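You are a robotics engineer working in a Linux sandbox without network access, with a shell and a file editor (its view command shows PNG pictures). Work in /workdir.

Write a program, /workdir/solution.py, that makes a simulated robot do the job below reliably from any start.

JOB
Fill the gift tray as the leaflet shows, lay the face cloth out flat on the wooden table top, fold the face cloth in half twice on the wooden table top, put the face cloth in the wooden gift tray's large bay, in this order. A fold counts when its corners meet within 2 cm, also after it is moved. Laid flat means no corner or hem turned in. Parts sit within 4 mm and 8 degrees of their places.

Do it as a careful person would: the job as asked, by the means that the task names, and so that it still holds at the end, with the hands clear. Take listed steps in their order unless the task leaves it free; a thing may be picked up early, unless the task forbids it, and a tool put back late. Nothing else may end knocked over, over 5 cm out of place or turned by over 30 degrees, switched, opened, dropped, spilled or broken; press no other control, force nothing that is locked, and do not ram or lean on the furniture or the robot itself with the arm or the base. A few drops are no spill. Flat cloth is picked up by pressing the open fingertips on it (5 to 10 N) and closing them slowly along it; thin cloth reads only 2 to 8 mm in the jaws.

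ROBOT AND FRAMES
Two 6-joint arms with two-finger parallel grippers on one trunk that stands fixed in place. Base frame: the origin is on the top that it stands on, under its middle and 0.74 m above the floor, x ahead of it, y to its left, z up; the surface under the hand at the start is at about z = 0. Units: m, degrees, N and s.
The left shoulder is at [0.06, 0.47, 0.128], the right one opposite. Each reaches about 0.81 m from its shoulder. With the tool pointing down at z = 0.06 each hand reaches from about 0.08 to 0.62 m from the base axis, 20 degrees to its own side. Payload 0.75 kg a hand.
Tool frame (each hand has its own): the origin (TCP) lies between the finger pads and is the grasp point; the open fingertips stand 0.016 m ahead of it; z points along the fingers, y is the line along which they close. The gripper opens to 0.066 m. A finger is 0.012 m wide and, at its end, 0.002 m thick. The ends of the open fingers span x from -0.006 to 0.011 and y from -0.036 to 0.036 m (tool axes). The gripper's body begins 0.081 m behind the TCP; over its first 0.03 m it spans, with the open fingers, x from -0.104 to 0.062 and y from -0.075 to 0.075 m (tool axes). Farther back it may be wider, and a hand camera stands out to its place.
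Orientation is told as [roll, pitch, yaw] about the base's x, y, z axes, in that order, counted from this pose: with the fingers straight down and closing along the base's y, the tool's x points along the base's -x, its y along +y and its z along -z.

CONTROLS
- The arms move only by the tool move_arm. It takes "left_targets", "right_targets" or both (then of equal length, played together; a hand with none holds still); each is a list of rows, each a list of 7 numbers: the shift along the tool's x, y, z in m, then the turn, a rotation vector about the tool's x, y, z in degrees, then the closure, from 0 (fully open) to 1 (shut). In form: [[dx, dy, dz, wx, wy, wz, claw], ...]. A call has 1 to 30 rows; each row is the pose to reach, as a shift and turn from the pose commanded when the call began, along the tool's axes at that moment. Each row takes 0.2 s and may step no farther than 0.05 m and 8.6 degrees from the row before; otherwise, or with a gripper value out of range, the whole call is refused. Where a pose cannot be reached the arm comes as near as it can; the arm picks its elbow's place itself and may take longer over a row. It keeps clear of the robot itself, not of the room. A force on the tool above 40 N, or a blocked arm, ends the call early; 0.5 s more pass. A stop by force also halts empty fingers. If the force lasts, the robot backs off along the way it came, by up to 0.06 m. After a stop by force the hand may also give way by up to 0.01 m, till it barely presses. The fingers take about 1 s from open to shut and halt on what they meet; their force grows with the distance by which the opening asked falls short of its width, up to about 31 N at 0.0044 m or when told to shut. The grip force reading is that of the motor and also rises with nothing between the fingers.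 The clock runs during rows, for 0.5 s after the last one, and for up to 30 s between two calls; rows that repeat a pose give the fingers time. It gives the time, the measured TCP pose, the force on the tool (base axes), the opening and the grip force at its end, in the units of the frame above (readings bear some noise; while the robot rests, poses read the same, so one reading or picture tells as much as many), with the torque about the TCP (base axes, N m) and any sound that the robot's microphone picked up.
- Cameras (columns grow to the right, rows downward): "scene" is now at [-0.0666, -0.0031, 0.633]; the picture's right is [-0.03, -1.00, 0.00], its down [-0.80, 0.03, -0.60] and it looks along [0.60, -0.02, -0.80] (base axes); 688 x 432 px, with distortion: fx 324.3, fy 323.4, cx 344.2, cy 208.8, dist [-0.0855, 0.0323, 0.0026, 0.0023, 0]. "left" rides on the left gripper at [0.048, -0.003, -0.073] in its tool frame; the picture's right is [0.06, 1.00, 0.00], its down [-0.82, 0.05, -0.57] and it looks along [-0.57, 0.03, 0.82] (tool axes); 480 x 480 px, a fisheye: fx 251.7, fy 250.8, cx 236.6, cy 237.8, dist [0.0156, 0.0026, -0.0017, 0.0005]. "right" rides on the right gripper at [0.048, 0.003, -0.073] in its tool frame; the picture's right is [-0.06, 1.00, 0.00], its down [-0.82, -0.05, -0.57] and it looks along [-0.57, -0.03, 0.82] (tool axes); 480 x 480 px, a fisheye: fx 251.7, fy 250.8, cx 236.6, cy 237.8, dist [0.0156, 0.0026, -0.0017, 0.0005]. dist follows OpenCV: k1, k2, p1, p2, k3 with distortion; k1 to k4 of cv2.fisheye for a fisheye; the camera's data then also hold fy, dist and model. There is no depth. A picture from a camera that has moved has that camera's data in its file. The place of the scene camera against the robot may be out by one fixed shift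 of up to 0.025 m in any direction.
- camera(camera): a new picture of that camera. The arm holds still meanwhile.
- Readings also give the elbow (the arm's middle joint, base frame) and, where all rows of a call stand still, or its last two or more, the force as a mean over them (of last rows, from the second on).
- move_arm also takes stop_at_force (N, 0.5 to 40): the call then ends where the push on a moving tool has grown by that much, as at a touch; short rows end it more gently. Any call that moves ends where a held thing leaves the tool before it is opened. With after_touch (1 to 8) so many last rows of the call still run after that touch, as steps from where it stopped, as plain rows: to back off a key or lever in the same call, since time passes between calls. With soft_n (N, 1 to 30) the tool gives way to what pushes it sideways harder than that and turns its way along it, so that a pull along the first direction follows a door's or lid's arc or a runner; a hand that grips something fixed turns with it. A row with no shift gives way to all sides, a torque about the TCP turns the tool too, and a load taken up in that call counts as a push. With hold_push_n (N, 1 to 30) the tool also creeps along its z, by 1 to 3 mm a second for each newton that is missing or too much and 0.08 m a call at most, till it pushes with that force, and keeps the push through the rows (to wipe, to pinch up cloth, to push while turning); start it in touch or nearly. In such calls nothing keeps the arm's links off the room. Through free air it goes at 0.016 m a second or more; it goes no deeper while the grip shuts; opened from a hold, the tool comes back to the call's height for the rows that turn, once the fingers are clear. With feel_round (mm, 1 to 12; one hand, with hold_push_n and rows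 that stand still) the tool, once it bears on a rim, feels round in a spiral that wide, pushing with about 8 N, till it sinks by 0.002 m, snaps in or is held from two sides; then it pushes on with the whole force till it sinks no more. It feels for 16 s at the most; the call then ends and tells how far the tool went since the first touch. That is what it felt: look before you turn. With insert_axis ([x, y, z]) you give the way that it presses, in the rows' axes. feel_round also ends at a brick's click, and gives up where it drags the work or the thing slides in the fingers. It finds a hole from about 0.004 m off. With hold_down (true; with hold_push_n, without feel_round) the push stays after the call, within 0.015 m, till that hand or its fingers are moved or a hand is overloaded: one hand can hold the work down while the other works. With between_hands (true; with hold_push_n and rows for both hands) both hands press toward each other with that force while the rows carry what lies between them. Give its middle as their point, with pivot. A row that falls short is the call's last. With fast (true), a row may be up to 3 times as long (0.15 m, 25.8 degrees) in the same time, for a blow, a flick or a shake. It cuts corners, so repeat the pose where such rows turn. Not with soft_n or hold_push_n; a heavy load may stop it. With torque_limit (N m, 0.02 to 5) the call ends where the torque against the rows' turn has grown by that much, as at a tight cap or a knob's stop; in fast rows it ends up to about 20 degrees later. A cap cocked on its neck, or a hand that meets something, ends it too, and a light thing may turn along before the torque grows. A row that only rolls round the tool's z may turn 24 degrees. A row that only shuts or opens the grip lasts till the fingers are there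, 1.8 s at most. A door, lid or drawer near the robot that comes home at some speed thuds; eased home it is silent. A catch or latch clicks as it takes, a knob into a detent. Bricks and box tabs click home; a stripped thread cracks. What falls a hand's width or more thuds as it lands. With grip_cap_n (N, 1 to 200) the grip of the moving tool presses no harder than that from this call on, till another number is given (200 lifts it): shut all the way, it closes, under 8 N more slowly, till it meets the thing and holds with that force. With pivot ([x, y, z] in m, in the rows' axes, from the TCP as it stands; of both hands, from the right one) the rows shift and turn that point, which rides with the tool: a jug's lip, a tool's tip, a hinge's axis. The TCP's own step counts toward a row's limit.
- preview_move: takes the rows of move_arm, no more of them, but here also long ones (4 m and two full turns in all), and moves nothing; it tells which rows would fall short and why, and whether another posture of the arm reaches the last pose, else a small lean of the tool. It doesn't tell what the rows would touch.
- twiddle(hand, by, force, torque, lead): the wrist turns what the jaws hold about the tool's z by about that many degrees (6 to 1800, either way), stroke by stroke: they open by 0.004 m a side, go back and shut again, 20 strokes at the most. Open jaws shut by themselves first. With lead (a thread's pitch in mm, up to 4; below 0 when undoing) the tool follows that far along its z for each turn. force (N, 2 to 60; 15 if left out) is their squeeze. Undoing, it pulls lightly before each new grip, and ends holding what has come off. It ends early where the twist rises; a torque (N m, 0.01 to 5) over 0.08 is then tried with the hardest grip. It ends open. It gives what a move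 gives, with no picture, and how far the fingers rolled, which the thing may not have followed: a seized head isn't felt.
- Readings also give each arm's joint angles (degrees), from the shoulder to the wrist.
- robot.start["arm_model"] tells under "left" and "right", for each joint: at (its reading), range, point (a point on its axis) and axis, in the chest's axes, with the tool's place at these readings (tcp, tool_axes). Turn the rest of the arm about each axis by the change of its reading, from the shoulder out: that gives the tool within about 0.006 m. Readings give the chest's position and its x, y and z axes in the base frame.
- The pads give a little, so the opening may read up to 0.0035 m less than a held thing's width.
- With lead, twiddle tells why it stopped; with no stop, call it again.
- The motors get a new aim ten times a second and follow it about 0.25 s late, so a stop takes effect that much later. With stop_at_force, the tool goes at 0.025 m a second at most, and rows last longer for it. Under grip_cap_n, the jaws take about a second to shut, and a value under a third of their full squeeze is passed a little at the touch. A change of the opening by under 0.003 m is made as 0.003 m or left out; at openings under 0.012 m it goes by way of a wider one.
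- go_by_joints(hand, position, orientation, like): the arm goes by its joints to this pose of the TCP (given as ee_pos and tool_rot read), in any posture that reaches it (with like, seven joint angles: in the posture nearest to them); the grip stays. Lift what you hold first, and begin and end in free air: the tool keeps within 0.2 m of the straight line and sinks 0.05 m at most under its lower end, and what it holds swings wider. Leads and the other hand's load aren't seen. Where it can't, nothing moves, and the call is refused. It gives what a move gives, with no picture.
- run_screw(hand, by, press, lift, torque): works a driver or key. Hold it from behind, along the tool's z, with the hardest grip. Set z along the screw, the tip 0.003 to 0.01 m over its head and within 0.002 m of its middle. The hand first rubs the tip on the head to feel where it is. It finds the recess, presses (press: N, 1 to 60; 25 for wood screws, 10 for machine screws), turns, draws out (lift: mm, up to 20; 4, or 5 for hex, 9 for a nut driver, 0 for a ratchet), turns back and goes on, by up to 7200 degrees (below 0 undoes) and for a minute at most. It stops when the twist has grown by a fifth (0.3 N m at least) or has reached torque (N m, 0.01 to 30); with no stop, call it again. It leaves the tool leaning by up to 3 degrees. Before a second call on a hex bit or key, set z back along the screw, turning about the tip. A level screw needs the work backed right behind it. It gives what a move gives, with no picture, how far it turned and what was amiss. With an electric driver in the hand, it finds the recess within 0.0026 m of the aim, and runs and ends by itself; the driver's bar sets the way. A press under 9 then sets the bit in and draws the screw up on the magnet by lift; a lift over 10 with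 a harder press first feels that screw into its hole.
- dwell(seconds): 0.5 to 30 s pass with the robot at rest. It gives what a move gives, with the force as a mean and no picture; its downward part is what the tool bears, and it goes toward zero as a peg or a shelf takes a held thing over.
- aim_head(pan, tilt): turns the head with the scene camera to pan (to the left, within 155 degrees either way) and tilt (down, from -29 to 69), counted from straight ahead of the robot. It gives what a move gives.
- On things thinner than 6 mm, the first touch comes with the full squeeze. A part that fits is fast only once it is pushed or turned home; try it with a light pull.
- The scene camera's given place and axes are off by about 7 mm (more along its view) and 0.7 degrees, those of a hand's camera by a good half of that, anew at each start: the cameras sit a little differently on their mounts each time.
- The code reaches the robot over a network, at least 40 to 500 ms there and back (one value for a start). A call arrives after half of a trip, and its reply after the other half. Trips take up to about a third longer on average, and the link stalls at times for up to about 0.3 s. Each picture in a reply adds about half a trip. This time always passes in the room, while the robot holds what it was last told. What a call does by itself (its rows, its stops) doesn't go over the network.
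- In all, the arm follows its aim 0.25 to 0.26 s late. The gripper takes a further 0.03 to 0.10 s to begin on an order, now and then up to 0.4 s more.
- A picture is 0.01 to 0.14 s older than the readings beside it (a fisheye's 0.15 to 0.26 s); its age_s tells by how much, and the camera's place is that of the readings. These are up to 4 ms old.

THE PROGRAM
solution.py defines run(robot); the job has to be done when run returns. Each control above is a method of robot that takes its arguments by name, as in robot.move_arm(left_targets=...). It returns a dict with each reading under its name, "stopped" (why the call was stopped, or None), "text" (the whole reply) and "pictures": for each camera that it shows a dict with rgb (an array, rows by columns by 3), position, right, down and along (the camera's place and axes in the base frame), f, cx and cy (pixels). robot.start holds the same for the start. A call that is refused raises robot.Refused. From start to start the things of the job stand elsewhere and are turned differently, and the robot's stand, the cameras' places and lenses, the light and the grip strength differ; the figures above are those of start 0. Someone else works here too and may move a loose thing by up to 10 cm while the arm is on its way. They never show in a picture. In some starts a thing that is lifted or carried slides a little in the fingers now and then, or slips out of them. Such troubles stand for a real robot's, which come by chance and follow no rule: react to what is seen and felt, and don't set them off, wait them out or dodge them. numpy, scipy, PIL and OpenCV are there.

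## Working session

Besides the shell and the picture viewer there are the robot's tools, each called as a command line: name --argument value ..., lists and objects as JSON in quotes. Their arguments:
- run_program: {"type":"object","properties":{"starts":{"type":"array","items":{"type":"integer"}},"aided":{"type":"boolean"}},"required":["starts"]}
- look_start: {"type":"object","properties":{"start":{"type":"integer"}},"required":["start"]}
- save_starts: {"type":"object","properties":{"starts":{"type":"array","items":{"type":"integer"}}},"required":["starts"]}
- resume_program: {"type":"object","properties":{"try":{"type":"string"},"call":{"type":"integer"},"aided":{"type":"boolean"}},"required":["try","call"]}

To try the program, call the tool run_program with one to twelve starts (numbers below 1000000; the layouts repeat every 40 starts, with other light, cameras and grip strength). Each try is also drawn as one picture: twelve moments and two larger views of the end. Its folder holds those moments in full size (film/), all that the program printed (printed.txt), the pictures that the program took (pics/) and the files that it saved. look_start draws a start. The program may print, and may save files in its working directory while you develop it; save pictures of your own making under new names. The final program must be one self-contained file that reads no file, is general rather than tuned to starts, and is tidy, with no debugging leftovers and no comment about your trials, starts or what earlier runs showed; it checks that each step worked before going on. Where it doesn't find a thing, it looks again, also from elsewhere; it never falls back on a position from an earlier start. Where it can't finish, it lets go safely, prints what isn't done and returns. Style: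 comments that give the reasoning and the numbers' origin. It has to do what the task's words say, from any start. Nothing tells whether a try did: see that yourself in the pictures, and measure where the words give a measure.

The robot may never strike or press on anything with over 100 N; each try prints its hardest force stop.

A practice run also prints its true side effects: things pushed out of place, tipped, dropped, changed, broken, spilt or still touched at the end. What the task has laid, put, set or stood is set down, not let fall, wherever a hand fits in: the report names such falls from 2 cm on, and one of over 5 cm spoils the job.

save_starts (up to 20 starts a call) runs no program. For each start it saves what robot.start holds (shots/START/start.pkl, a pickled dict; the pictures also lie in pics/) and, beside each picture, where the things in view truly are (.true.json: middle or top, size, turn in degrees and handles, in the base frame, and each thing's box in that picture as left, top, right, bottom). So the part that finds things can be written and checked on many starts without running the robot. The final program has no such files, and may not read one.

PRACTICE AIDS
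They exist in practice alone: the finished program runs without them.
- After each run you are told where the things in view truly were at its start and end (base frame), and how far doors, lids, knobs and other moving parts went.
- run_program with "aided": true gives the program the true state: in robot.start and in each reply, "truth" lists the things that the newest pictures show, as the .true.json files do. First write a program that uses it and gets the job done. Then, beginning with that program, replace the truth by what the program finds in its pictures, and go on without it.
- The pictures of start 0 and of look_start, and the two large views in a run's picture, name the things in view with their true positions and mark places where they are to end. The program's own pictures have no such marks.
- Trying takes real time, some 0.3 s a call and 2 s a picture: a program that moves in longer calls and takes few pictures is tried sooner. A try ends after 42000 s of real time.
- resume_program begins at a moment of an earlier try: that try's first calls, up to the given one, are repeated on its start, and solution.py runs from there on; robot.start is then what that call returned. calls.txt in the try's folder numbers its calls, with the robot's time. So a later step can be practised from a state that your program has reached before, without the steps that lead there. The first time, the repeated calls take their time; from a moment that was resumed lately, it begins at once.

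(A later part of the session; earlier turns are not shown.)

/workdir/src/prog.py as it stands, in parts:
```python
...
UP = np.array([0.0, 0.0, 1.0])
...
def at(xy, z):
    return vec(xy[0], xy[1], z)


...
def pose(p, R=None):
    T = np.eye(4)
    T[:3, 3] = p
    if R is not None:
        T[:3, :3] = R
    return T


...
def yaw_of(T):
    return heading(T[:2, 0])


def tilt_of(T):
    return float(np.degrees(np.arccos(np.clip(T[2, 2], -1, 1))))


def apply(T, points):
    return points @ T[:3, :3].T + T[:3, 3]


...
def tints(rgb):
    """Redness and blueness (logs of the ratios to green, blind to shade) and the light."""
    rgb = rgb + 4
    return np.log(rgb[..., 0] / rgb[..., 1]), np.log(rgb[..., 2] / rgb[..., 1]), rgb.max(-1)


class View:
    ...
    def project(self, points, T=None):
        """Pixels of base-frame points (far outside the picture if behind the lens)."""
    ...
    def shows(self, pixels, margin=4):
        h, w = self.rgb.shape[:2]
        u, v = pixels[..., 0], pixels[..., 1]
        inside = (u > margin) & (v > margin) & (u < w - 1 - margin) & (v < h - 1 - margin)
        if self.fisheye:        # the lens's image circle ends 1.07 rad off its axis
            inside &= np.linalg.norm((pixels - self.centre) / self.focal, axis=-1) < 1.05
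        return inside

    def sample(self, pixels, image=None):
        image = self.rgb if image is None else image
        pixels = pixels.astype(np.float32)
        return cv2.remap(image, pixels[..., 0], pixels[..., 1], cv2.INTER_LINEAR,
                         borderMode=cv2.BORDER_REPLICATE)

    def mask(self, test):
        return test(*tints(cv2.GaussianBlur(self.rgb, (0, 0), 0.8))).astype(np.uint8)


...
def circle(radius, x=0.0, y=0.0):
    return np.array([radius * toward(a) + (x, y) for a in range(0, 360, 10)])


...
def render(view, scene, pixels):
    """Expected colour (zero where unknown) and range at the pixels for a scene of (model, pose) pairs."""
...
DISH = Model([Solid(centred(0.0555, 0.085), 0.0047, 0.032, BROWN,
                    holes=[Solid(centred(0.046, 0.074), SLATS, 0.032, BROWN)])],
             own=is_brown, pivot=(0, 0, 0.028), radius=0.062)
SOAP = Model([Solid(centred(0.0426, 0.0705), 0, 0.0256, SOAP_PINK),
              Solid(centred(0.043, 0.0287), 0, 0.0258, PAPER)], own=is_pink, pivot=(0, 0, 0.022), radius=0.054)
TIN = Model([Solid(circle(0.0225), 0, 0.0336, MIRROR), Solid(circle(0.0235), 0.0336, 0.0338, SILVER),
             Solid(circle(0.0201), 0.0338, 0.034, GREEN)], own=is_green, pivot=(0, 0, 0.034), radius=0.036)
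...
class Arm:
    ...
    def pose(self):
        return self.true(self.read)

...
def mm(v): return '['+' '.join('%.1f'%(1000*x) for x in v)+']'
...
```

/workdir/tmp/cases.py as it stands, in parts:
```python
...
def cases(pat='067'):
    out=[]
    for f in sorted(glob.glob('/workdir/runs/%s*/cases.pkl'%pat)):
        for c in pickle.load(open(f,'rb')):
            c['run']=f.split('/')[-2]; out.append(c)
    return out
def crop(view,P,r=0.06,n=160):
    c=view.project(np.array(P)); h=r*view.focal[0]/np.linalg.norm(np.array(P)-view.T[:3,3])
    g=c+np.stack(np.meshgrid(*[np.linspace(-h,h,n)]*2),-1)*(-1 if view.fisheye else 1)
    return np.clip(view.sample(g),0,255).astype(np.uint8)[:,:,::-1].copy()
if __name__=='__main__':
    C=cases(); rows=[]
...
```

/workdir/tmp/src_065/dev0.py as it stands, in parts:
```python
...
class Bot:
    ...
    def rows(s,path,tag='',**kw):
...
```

View /workdir/tmp/m.png

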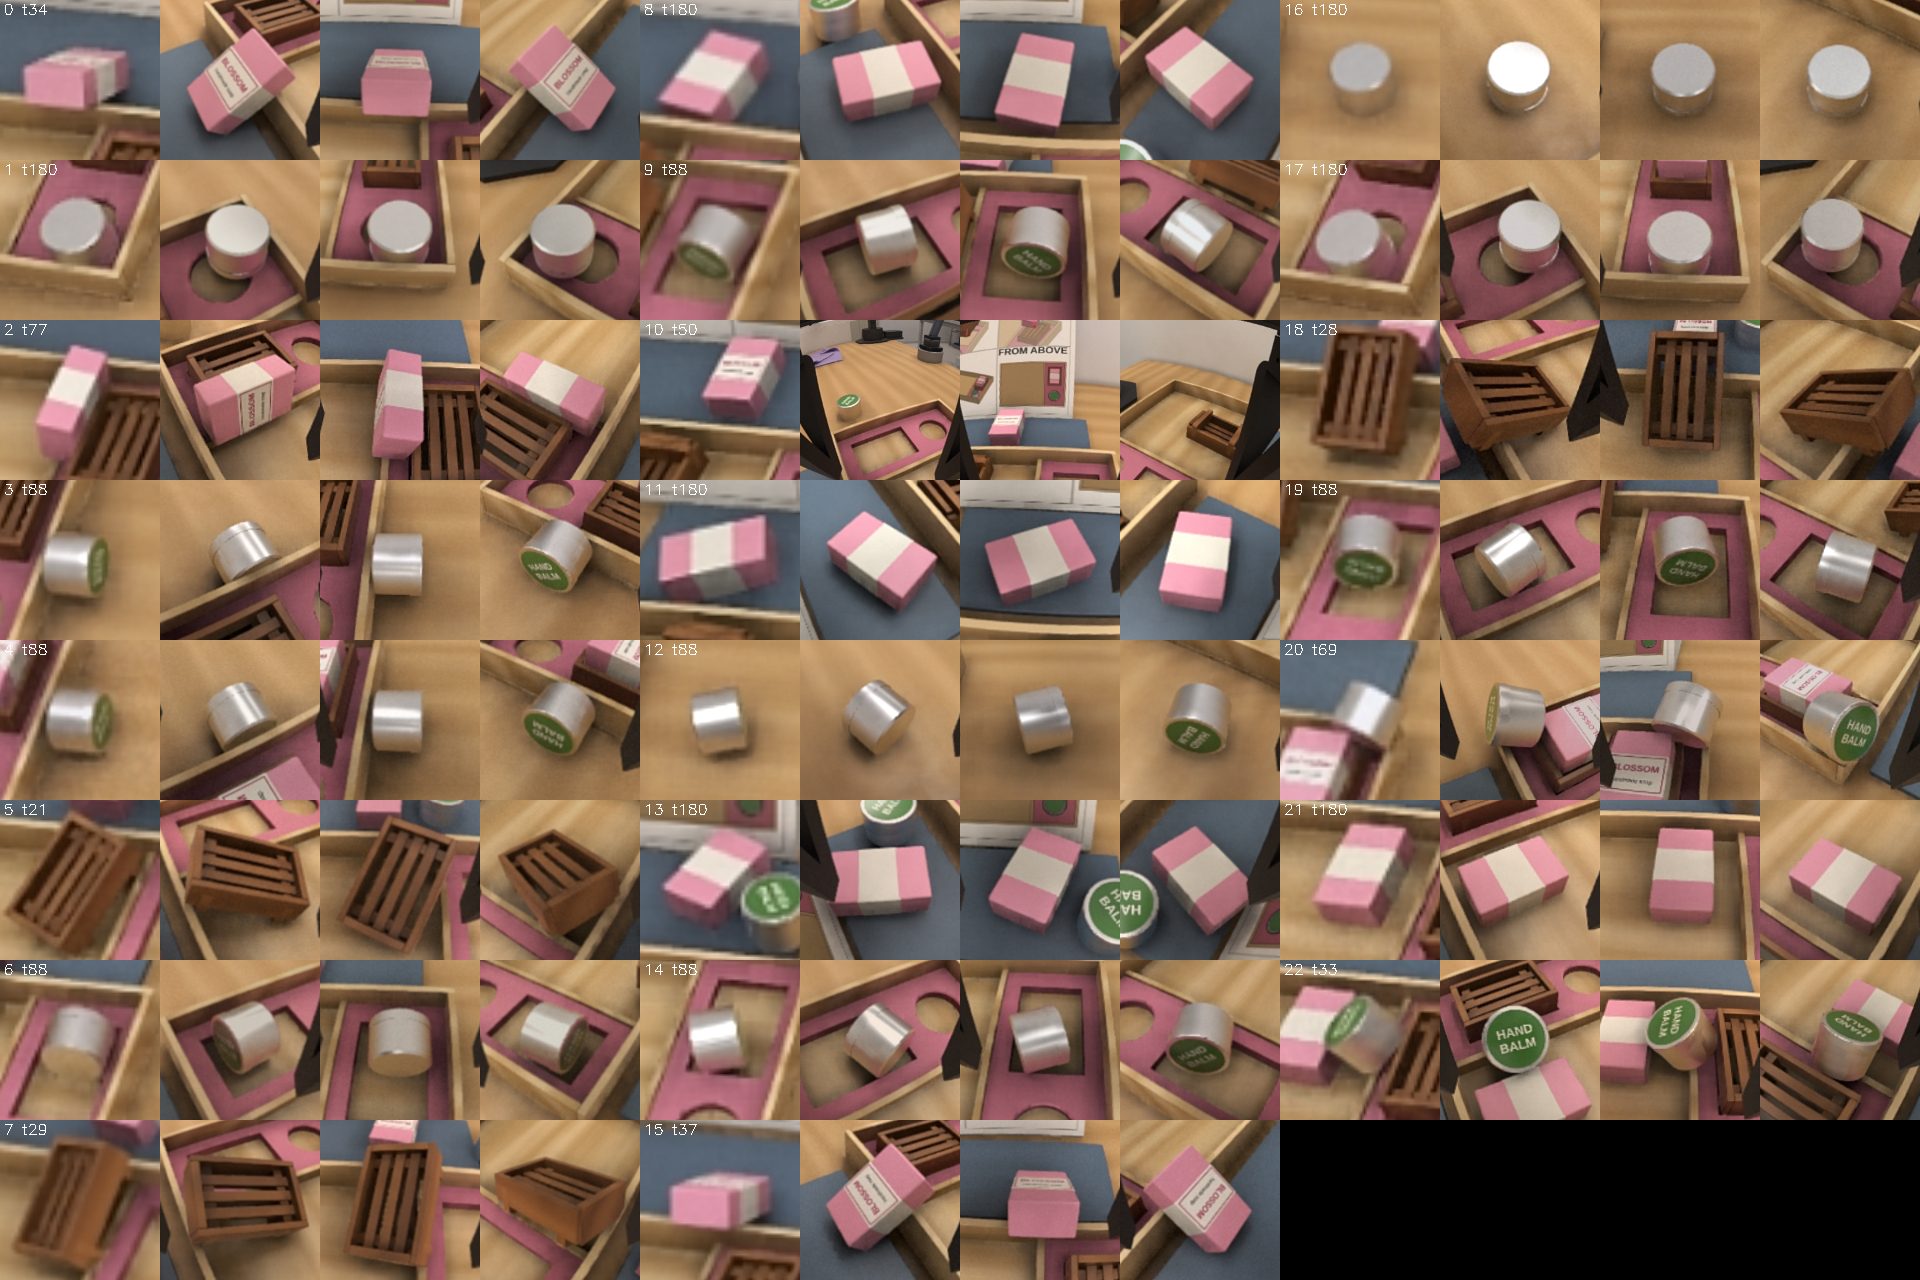

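```bash
cd /workdir && cp -r src tmp/src_067 && cat > tmp/loc.py <<'EOF'
from cases import *
import time
def is_grey(red, blue, light):
    return (red > -0.07) & (red < 0.13) & (blue > -0.2) & (blue < 0.13) & (light > 85)

class Skin:
    def __init__(self, solid, tests, kind_of, shiny=None):
        self.middle = (solid.low.mean(0) + solid.high.mean(0)) / 2
        grid = self.middle + 0.005 * (np.mgrid[-10:10, -10:10, -10:10].reshape(3, -1).T + 0.5)
        heights = grid @ solid.normals.T - solid.levels
        shell = np.abs(heights.max(1)) < 0.0025
        self.normals = solid.normals[heights.argmax(1)][shell]
        self.points = grid[shell] - heights.max(1)[shell, None] * self.normals - self.middle
        self.tests, self.kinds, self.shiny = tests, kind_of(self.points).astype(int), shiny
SK=[Skin(DISH.solids[0],[is_brown],lambda p:0*p[:,0]),
    Skin(SOAP.solids[0],[is_pink,is_grey],lambda p:np.abs(p[:,1])<0.0143),
    Skin(TIN.solids[0],[is_grey,is_green],lambda p:(p[:,2]>0.0165)&(np.hypot(p[:,0],p[:,1])<0.0201),0)]

def locate(views, scenes, skin, around, reach):
    maps = []
    for view, scene in zip(views, scenes):
        h, w = view.rgb.shape[:2]
        pixels = np.mgrid[:w:2, :h:2].T
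        colours, ranges = render(view, scene, pixels.reshape(-1, 2))
        layers = [np.where(view.mask(test)[::2, ::2], 1.0 - test(*tints(colours)).reshape(h // 2, -1), -1) * view.shows(pixels)
                  for test in skin.tests]
        maps.append(np.dstack([cv2.GaussianBlur(layer, (0, 0), 0.7) for layer in layers] + [np.minimum(ranges, 9).reshape(h // 2, -1)]).astype(np.float32))
    def score(places, turns):
        R = turns.as_matrix().transpose(0, 2, 1)
        points, normals = skin.points @ R + places[:, None], skin.normals @ R
        total, whole = 0, 1e-9
        for view, image in zip(views, maps):
            sight = points - view.T[:3, 3]
            distance = np.linalg.norm(sight, axis=-1)
            facing = -np.sum(sight * normals, -1) / distance
            seen = view.sample(view.project(points) / 2, image)
            weight = np.maximum(facing, 0) * (distance < seen[..., -1] + 0.003) * (np.linalg.norm(around - view.T[:3, 3]) / distance) ** 2
            weight *= (skin.kinds != skin.shiny) | (sight[..., 2] / distance + 2 * facing * normals[..., 2] > 0.15)
            total += np.sum(weight * seen[:, np.arange(len(skin.kinds)), skin.kinds], 1)
            whole += weight.sum(1)
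        return total, whole
    rng = np.random.default_rng(0)
    places, turns = around + rng.uniform(-1, 1, (3000, 3)) * (reach, reach, 0.025), Rotation.random(3000, random_state=0)
    for k, count in enumerate(np.geomspace(100, 6, 24).astype(int)):
        total, whole = score(places, turns)
        if k:
            best = total.reshape(-1, 12).argmax(1) + np.arange(0, len(total), 12)
        else: best = np.arange(len(total))
        best = np.repeat(best[np.argsort(-total[best])[:count]], 12)
        share = total[best[0]] / whole[best[0]]; tot=total[best[0]]
        step = rng.normal(0, 0.88 ** k, (len(best), 6)) * (np.arange(len(best)) % 12 > 0)[:, None]
        places, turns = places[best] + 0.008 * step[:, :3], Rotation.from_rotvec(0.35 * step[:, 3:]) * turns[best]
    return pose(places[0], turns[0].as_matrix()) @ pose(-skin.middle), share, tot
if __name__=='__main__':
    C=cases(); rows=[]; rng=np.random.default_rng(1)
    for k,c in enumerate(C):
        t=c['truth']; skin=SK[c['i']]; t0=time.time()
        scenes=[c['others']+([(m,v.tool) for m,_ in c['fingers']] if v.fisheye else []) for v in c['views']]
        T,share,tot=locate(c['views'],scenes,skin,at(np.array(t['centre'][:2])+rng.normal(0,.012,2),0.035),0.035)
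        cen=apply(T,UP*t['size'][2]/2)
        print(k,c['i'],'share %.2f tot %.0f/%d'%(share,tot,len(skin.points)),mm(cen-t['centre']),'tilt %.0f/%d'%(tilt_of(T),t['tilt']),'yaw %.0f/%d'%(yaw_of(T),t['yaw']),'%.1fs'%(time.time()-t0),flush=True)
        ims=[]
        for v in c['views']:
            P=apply(T,skin.points+skin.middle); vis=np.sum((skin.normals@T[:3,:3].T)*(P-v.T[:3,3]),1)<0
            im=crop(v,t['centre']); cc=v.project(np.array(t['centre'])); h=0.06*v.focal[0]/np.linalg.norm(np.array(t['centre'])-v.T[:3,3])
            for p,kd in zip(v.project(P[vis]),skin.kinds[vis]):
                q=((p-cc)*(-1 if v.fisheye else 1)/h+1)*79.5; cv2.circle(im,(int(round(q[0])),int(round(q[1]))),1,[(255,0,0),(0,255,255)][kd],-1)
            ims.append(im)
        cv2.putText(ims[0],'%d t%d'%(k,t['tilt']),(3,14),0,.5,(255,255,255),1); rows.append(np.hstack(ims))
    if len(rows)%3: rows+=[np.zeros_like(rows[0])]*(3-len(rows)%3)
    n=len(rows)//3
    cv2.imwrite('/workdir/tmp/m.png',np.hstack([np.vstack(rows[i*n:(i+1)*n]) for i in range(3)]))
EOF
cd tmp && python3 loc.py
```

```text
0 1 share 0.44 tot 230/512 [2.8 1.6 -0.8] tilt 143/34 yaw -89/90 5.4s
1 2 share 0.78 tot 185/328 [0.7 -0.4 -0.5] tilt 176/180 yaw -151/-133 3.0s
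2 1 share 0.45 tot 235/512 [-4.9 2.1 -0.0] tilt 77/77 yaw -88/-90 5.2s
3 2 share 0.76 tot 116/328 [-4.8 0.5 0.4] tilt 98/88 yaw -177/2 3.1s
4 2 share 0.71 tot 110/328 [-0.7 -0.7 -0.1] tilt 98/88 yaw -175/-179 3.0s
5 0 share 0.58 tot 424/656 [-7.2 3.6 3.6] tilt 158/21 yaw -118/-114 5.9s
6 2 share 0.58 tot 87/328 [-9.6 -3.2 1.5] tilt 103/88 yaw 41/94 3.1s
7 0 share 0.77 tot 564/656 [-5.3 5.8 2.6] tilt 146/29 yaw -110/-106 6.2s
8 1 share 0.62 tot 316/512 [-3.5 1.5 1.9] tilt 2/180 yaw 79/-101 5.6s
9 2 share 0.74 tot 113/328 [-7.8 1.0 2.3] tilt 102/88 yaw 15/-100 3.6s
10 0 share 0.32 tot 119/656 [-2.8 99.4 -118.3] tilt 123/50 yaw -77/-89 7.1s
11 1 share 0.64 tot 333/512 [-0.2 0.7 0.7] tilt 5/180 yaw -156/24 5.8s
12 2 share 0.67 tot 115/328 [-0.4 -0.3 3.3] tilt 96/88 yaw 14/-157 3.6s
13 1 share 0.59 tot 298/512 [0.8 1.7 2.2] tilt 2/180 yaw -112/69 5.8s
14 2 share 0.75 tot 111/328 [0.7 -2.1 2.3] tilt 97/88 yaw -155/22 3.7s
15 1 share 0.45 tot 239/512 [0.3 -1.5 0.1] tilt 142/37 yaw 93/-90 5.7s
16 2 share 0.81 tot 180/328 [-0.3 -2.9 -1.3] tilt 178/180 yaw -52/-155 3.7s
17 2 share 0.76 tot 183/328 [-9.0 0.2 -1.1] tilt 177/180 yaw -104/-101 3.5s
18 0 share 0.38 tot 281/656 [5.0 -3.2 3.0] tilt 150/28 yaw 90/-90 7.0s
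19 2 share 0.74 tot 106/328 [5.3 -3.4 1.6] tilt 99/88 yaw 35/102 3.5s
20 2 share 0.67 tot 157/328 [3.8 -4.9 0.9] tilt 76/69 yaw 69/54 3.6s
21 1 share 0.54 tot 275/512 [5.2 -2.8 1.4] tilt 165/180 yaw -90/90 5.9s
22 2 share 0.40 tot 71/328 [4.3 -1.4 0.6] tilt 34/33 yaw 27/173 3.6s
```

View /workdir/tmp/m.png

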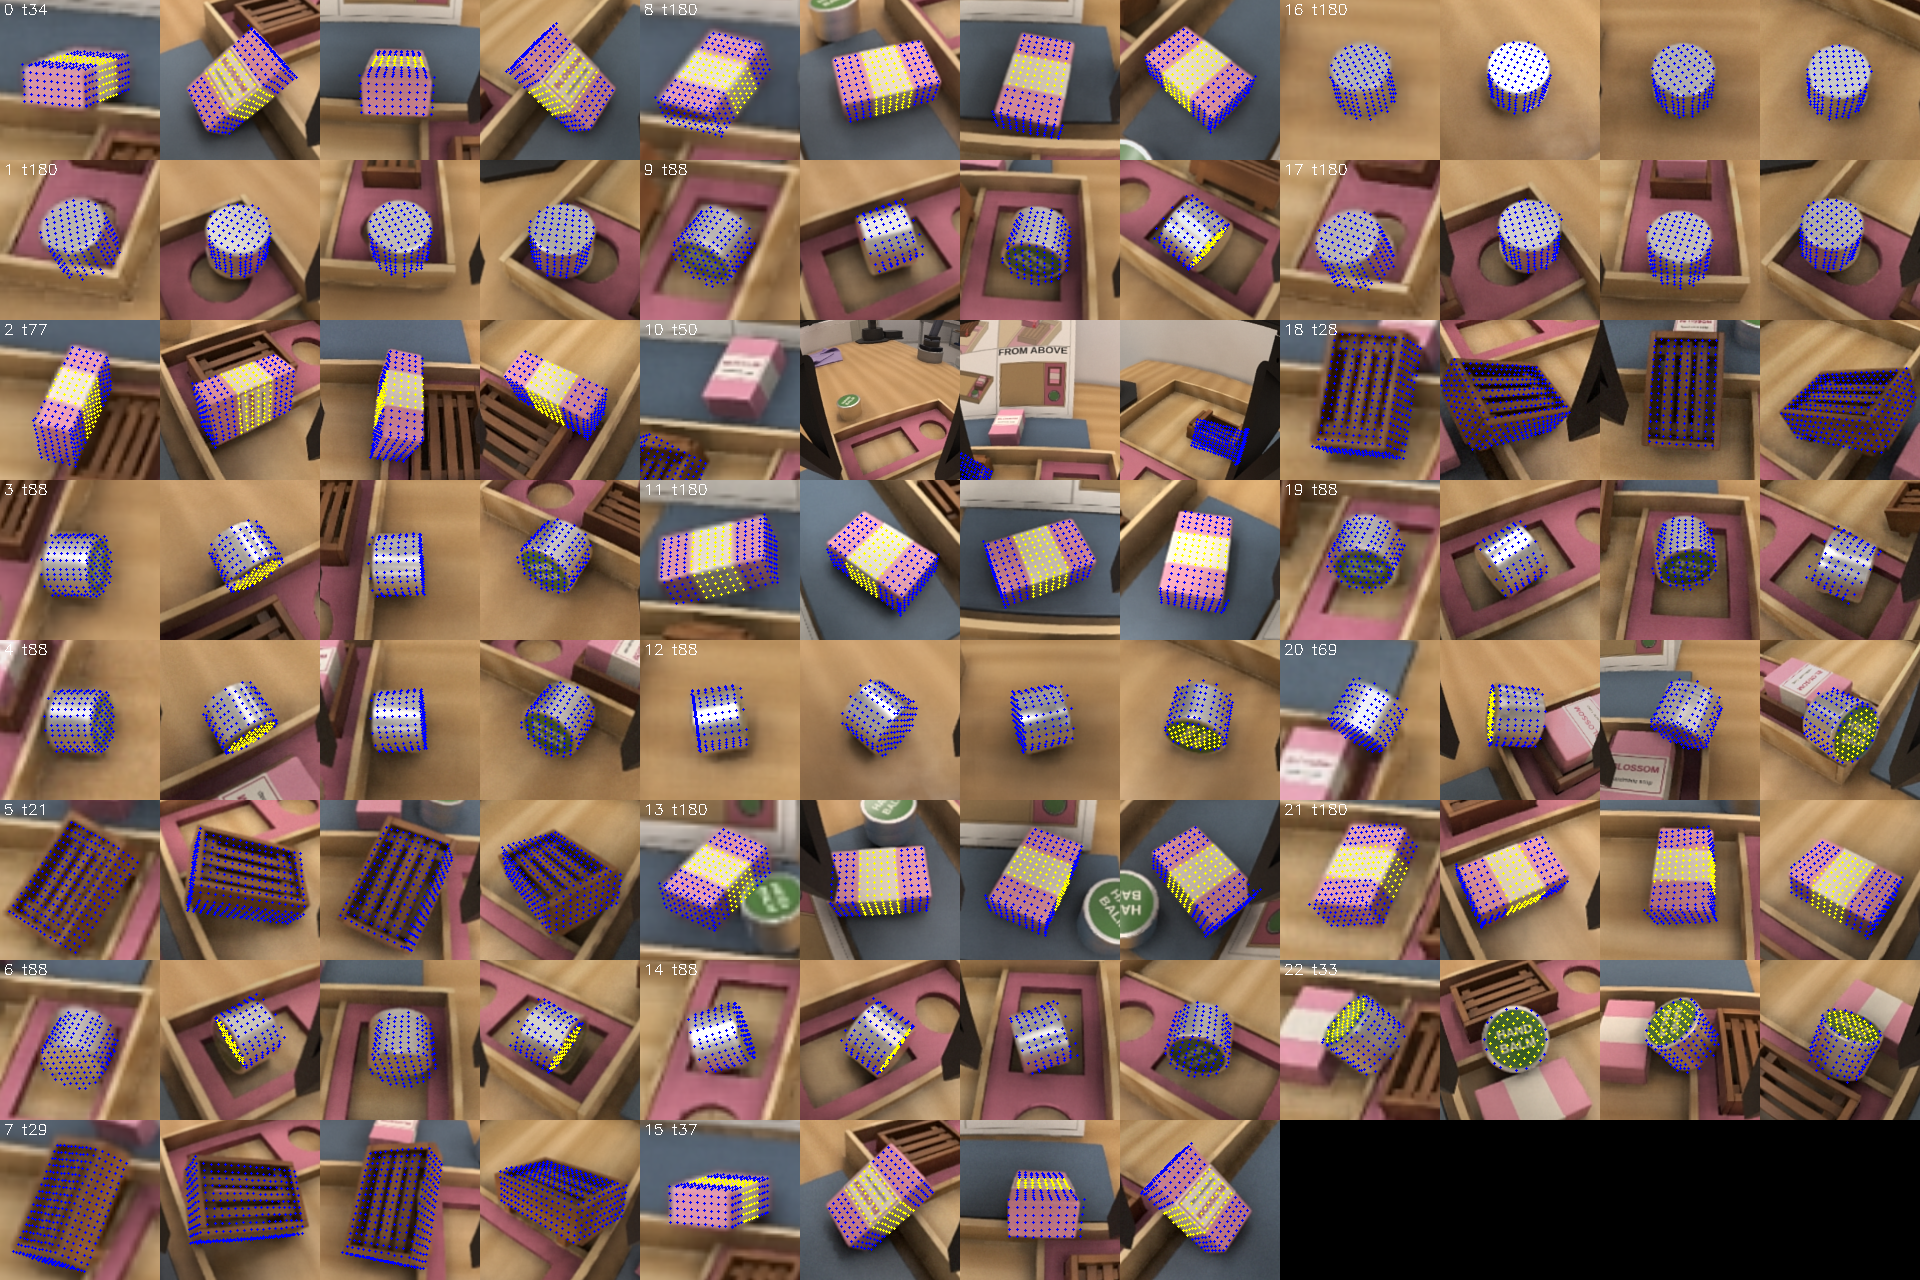

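```bash
cd /workdir/tmp && cat > t1.py <<'EOF'
from loc import *
C=cases(); rows=[]
def is_olive(red,blue,light): return (red<0.07)&(blue<-0.22)&(light>35)
for k in (3,4,6,9,12,14,19,20,22,16,2,18):
    c=C[k]; ims=[]
    for v in c['views']:
        rgb=v.rgb; m=np.dstack([v.mask(is_grey),v.mask(is_olive),v.mask(is_brown)|v.mask(is_pink)]).astype(np.float32)*255
        v.rgb=0.5*m+0.5*rgb.mean(-1,keepdims=True); ims.append(crop(v,c['truth']['centre'],0.08,130))
    rows.append(np.hstack(ims))
cv2.imwrite('m.png',np.hstack([np.vstack(rows[i*4:(i+1)*4]) for i in range(3)]))
EOF
python3 t1.py
```

```text
(no output)
```

View /workdir/tmp/m.png

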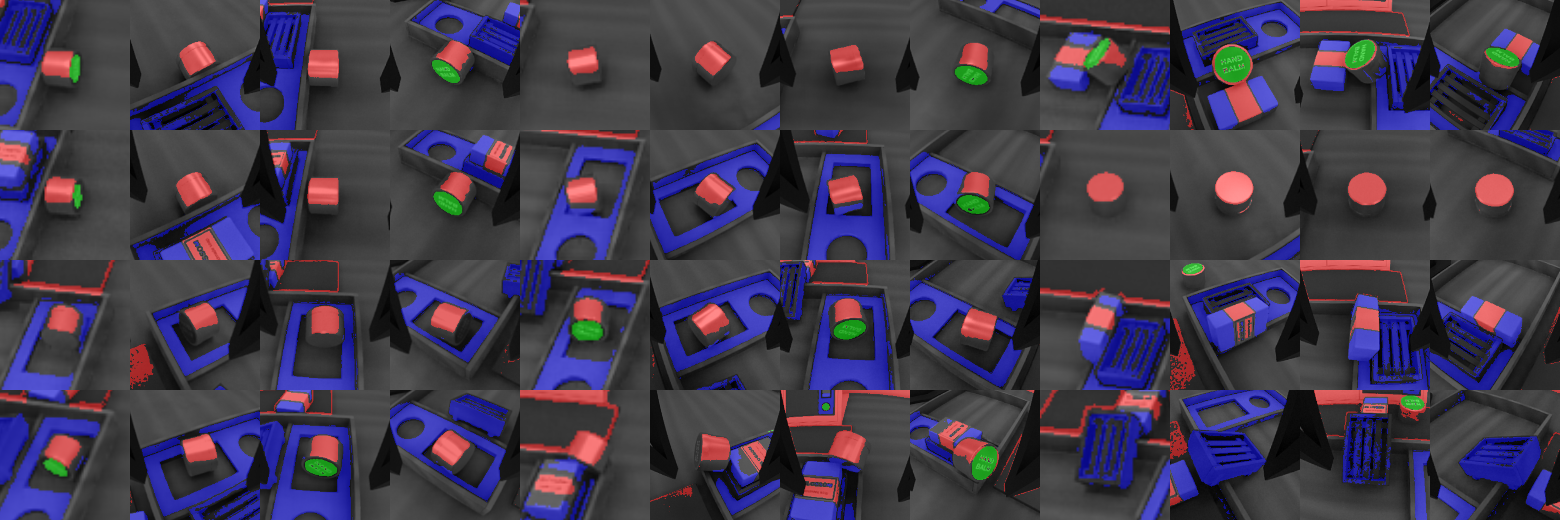

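```bash
cd /workdir && grep -B7 "PICK FAILED" runs/067_start9/log.txt | cut -c1-190; echo; grep -B4 "PICK FAILED" runs/067_start33/log.txt runs/067_start30/log.txt -h | cut -c1-190;  grep -B4 TROUBLE runs/067_start6/log.txt runs/067_start33/log.txt -h| cut -c1-190; grep -h "left the" runs/066_*/log.txt | cut -c1-120
```

```text
 42  61.5    l 1 aim [490.1 533.2 70.0] err [2.5 -0.2 -1.7](0.2 0.1 0.0) w 0.0659 
 43  62.3    l 1 aim [490.1 533.2 70.0] err [-1.1 -2.4 -5.9](-0.3 0.7 -0.0) w 0.0659 
 44  63.2    l 1 aim [490.1 533.2 70.0] err [-0.9 0.0 -1.4](0.2 0.1 -0.2) w 0.0659 
 45  64.1    l 1 aim [490.1 533.2 70.0] err [-1.7 -0.0 -1.4](-0.0 0.4 0.1) w 0.0659 
 46  65.0    l 1 aim [490.1 533.2 70.0] err [0.6 0.4 0.6](0.2 0.0 0.1) w 0.0659 
 48  66.1    see soap dish 0.32 76 [-3.5 -13.6 -0.1](-0.4 -0.0 -0.9) tilt 0.6
 48  66.1 find soap dish 0.41 [496.9 503.6 5.4]
 48  66.1 PICK FAILED
--
 71  95.1 find soap dish 0.65 [449.9 452.5 15.3]
 71  95.1 find soap 0.72 [494.4 445.6 3.6]
 71  95.1 find tin 0.72 [481.2 379.2 1.8]
 71  95.1 DROP soap dish 0.8 [0.43, 0.441, 0.046] -90.0 8 found True
 72  98.8    l 8 aim [442.8 450.2 115.8] err [4.2 2.1 -2.7](0.4 0.3 -0.2) w 0.0659 
 74 100.0    see soap dish 0.21 44 [0.0 -1.4 4.6](-2.0 -4.5 1.1) tilt 13.9
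 74 100.0 find soap dish 0.37 [465.2 453.5 25.2]
 74 100.0 PICK FAILED
--
 77 103.9    seek tray 0.71 [-0.0 0.0 0.0](0.0 0.0 -0.0)
 77 103.9 find soap dish 0.65 [449.4 451.6 15.8]
 77 103.9 find soap 0.81 [492.9 445.6 5.1]
 77 103.9 find tin 0.77 [481.1 379.2 1.5]
 78 107.8    l 8 aim [442.4 449.8 116.4] err [2.5 4.0 -6.0](0.4 0.5 -0.3) w 0.0659 
 80 109.0    see soap dish 0.45 63 [17.8 -4.2 -12.4](0.3 0.3 0.9) tilt 9.5
 80 109.0 find soap dish 0.39 [504.1 437.9 -15.9]
 80 109.0 PICK FAILED

 95 150.2    l 1 aim [468.4 236.5 68.7] err [0.3 0.3 0.2](0.0 -0.3 -0.2) w 0.0577 
 97 151.4    see tin 0.72 73 [-1.2 1.4 1.6](3.2 0.4 -0.0) tilt 0.3
 98 153.4    l 5 aim [468.8 236.7 64.6] err [1.0 2.3 18.2](-2.7 -0.5 0.5) w 0.0577 stopped in row 3 (left hand): the force on the tool changed by as much as was asked; the commanded pose now
100 156.1    l 5 aim [468.8 236.7 114.6] err [-3.6 6.4 10.9](-1.5 -0.2 0.1) w 0.0577 
100 156.1 PICK FAILED
--
 66 100.7    l 1 aim [452.1 463.9 80.7] err [0.2 -0.4 2.9](-0.2 -0.5 0.7) w 0.0659 
 67 101.7    l 1 aim [452.1 463.9 80.7] err [-0.2 -0.3 2.8](-0.2 -0.3 0.9) w 0.0659 
 69 102.9    see soap dish 0.30 73 [-1.0 1.8 3.3](1.7 0.9 0.8) tilt 1.5
 69 102.9 find soap dish 0.23 [438.2 448.0 -4.0]
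 69 102.9 PICK FAILED
--
160 237.7    l 1 aim [445.4 458.2 80.4] err [1.4 -0.3 3.4](-0.2 -0.5 0.3) w 0.0659 
161 239.0    l 1 aim [446.9 457.1 84.9] err [1.5 -1.0 4.6](-0.0 -0.7 0.1) w 0.0659 stopped in row 1 (left hand): the force on the tool passed its limit at 41 N (the readings are from after t
163 240.3    see soap dish 0.36 71 [-14.2 0.8 -4.8](14.1 4.5 -0.1) tilt 15.3
163 240.3 find soap dish 0.34 [462.0 443.8 12.7]
163 240.3 PICK FAILED
 62  93.2    l 21 aim [354.2 423.6 115.0] err [1.3 -0.1 -0.1](-0.2 -0.2 -0.3) w 0.0660 
 65  99.4    l 21 aim [444.2 371.6 115.0] err [-1.0 0.9 -2.1](0.2 0.2 -0.0) w 0.0660 
 68 105.4    l 20 aim [310.0 600.0 240.0] err [0.2 -2.5 1.1](-0.3 -0.1 0.1) w 0.0660 
 69 106.2    l rejoin aim [310.0 600.0 240.0] err [-0.8 1.7 1.1](0.2 -0.2 0.1) w 0.0660 
 69 106.2 TROUBLE the soap is out of reach
--
 57  85.4 find soap dish 0.55 [875.2 600.6 6.4]
 57  85.4 find soap 0.87 [489.3 340.6 -6.0]
 57  85.4 find tin 0.75 [477.7 242.7 1.3]
 57  85.4 DROP soap dish forced [0.428, 0.37, 0.046] -85.0 8 found True
 57  85.4 TROUBLE the soap dish is out of reach
 50  69.5    l 13 aim [442.7 482.8 92.7] err [96.4 127.8 -1.7](0.4 0.6 -0.2) w 0.0282 stopped in row 6 (left hand): the 
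 54  72.7    l 14 aim [404.1 413.9 92.0] err [60.0 91.4 -0.1](-0.2 0.1 -0.7) w 0.0144 stopped in row 9 (left hand): the 
 53  74.0    l 14 aim [461.2 507.2 94.0] err [111.3 166.7 -1.8](0.5 0.8 0.2) w 0.0245 stopped in row 5 (left hand): the 
125 176.9    l 13 aim [429.4 274.4 102.4] err [175.1 1.9 -0.6](0.0 -0.2 -14.8) w 0.0125 stopped in row 6 (left hand): th
 53  72.1    l 12 aim [380.6 386.1 92.9] err [39.4 45.5 0.2](0.0 -0.1 -0.4) w 0.0214 stopped in row 9 (left hand): the h
159 192.0    l 14 aim [449.8 353.8 100.6] err [189.2 14.2 -1.6](0.4 0.0 -10.0) w 0.0180 stopped in row 5 (left hand): th
```

```bash
cd /workdir && ls runs/067_start9 | head -30 | tr '\n' ' '; ls runs/067_start30 | grep -E "k1[56]|k06" | tr '\n' ' '; python3 -c "
import cv2,glob,numpy as np
fs=[sorted(glob.glob(p))[0] for p in ('runs/067_start9/k048*','runs/067_start9/k074*','runs/067_start30/k069*','runs/067_start30/k163*')]
cv2.imwrite('tmp/m.png',np.hstack([cv2.resize(cv2.imread(f)[100:800,130:830],(480,480),interpolation=cv2.INTER_AREA) for f in fs]))"; sed -n '/^149/,/^163/p' runs/067_start30/log.txt | cut -c1-130
```

```text
calls.txt cases.pkl film film.png k008_mount.jpg k025_mount.jpg k035_cal0.jpg k035_cal1.jpg k035_cal2.jpg k035_cal3.jpg k035_cal4.jpg k035_cal5.jpg k035_cal6.jpg k035_cal7.jpg k035_cal8.jpg k041_soapdish.jpg k048_soapdish.jpg k054_soapdish.jpg k064_soapdish.jpg k074_soapdish.jpg k080_soapdish.jpg k086_soapdish.jpg k089_soapdish.jpg k094_soapdish.jpg k104_soapdish.jpg k107_soapdish.jpg k116_soapdish.jpg k121_soapdish.jpg k129_soapdish.jpg k132_soapdish.jpg k069_soapdish.jpg k152_soapdish.jpg k163_soapdish.jpg k169_tin.jpg 149 223.6    seek tray 0.72 [-0.0 -0.1 -0.0](-0.0 0.0 0.0)
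149 223.6 find soap dish 0.67 [450.9 461.3 17.2]
149 223.6 find soap 0.63 [890.1 555.0 1.7]
149 223.6 find tin 0.70 [481.0 388.9 4.1]
149 223.6 DROP soap dish forced [0.441, 0.445, 0.051] -77.0 2 found True
150 227.6    l 8 aim [449.9 457.9 118.3] err [-0.4 -1.7 0.5](0.0 0.1 -0.5) w 0.0659 
152 228.9    see soap dish 0.47 93 [-4.9 -2.5 2.9](-4.6 0.1 1.3) tilt 0.7
153 230.7    l 1 aim [445.4 458.2 80.4] err [4.4 -2.1 4.8](-0.2 -0.9 -0.2) w 0.0659 
154 231.7    l 1 aim [445.4 458.2 80.4] err [4.0 -0.9 4.5](-0.2 -1.0 0.8) w 0.0659 
155 232.7    l 1 aim [445.4 458.2 80.4] err [3.5 -0.8 4.2](-0.5 -1.2 1.2) w 0.0659 
156 233.8    l 1 aim [445.4 458.2 80.4] err [3.0 -0.6 3.7](-0.8 -1.0 1.1) w 0.0659 
157 234.8    l 1 aim [445.4 458.2 80.4] err [2.8 -0.8 3.8](-0.2 -1.0 0.6) w 0.0659 
158 235.7    l 1 aim [445.4 458.2 80.4] err [2.3 -0.9 3.7](-0.4 -0.8 0.6) w 0.0659 
159 236.7    l 1 aim [445.4 458.2 80.4] err [1.6 -0.4 3.4](-0.4 -0.6 0.6) w 0.0659 
160 237.7    l 1 aim [445.4 458.2 80.4] err [1.4 -0.3 3.4](-0.2 -0.5 0.3) w 0.0659 
161 239.0    l 1 aim [446.9 457.1 84.9] err [1.5 -1.0 4.6](-0.0 -0.7 0.1) w 0.0659 stopped in row 1 (left hand): the force on the 
163 240.3    see soap dish 0.36 71 [-14.2 0.8 -4.8](14.1 4.5 -0.1) tilt 15.3
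```

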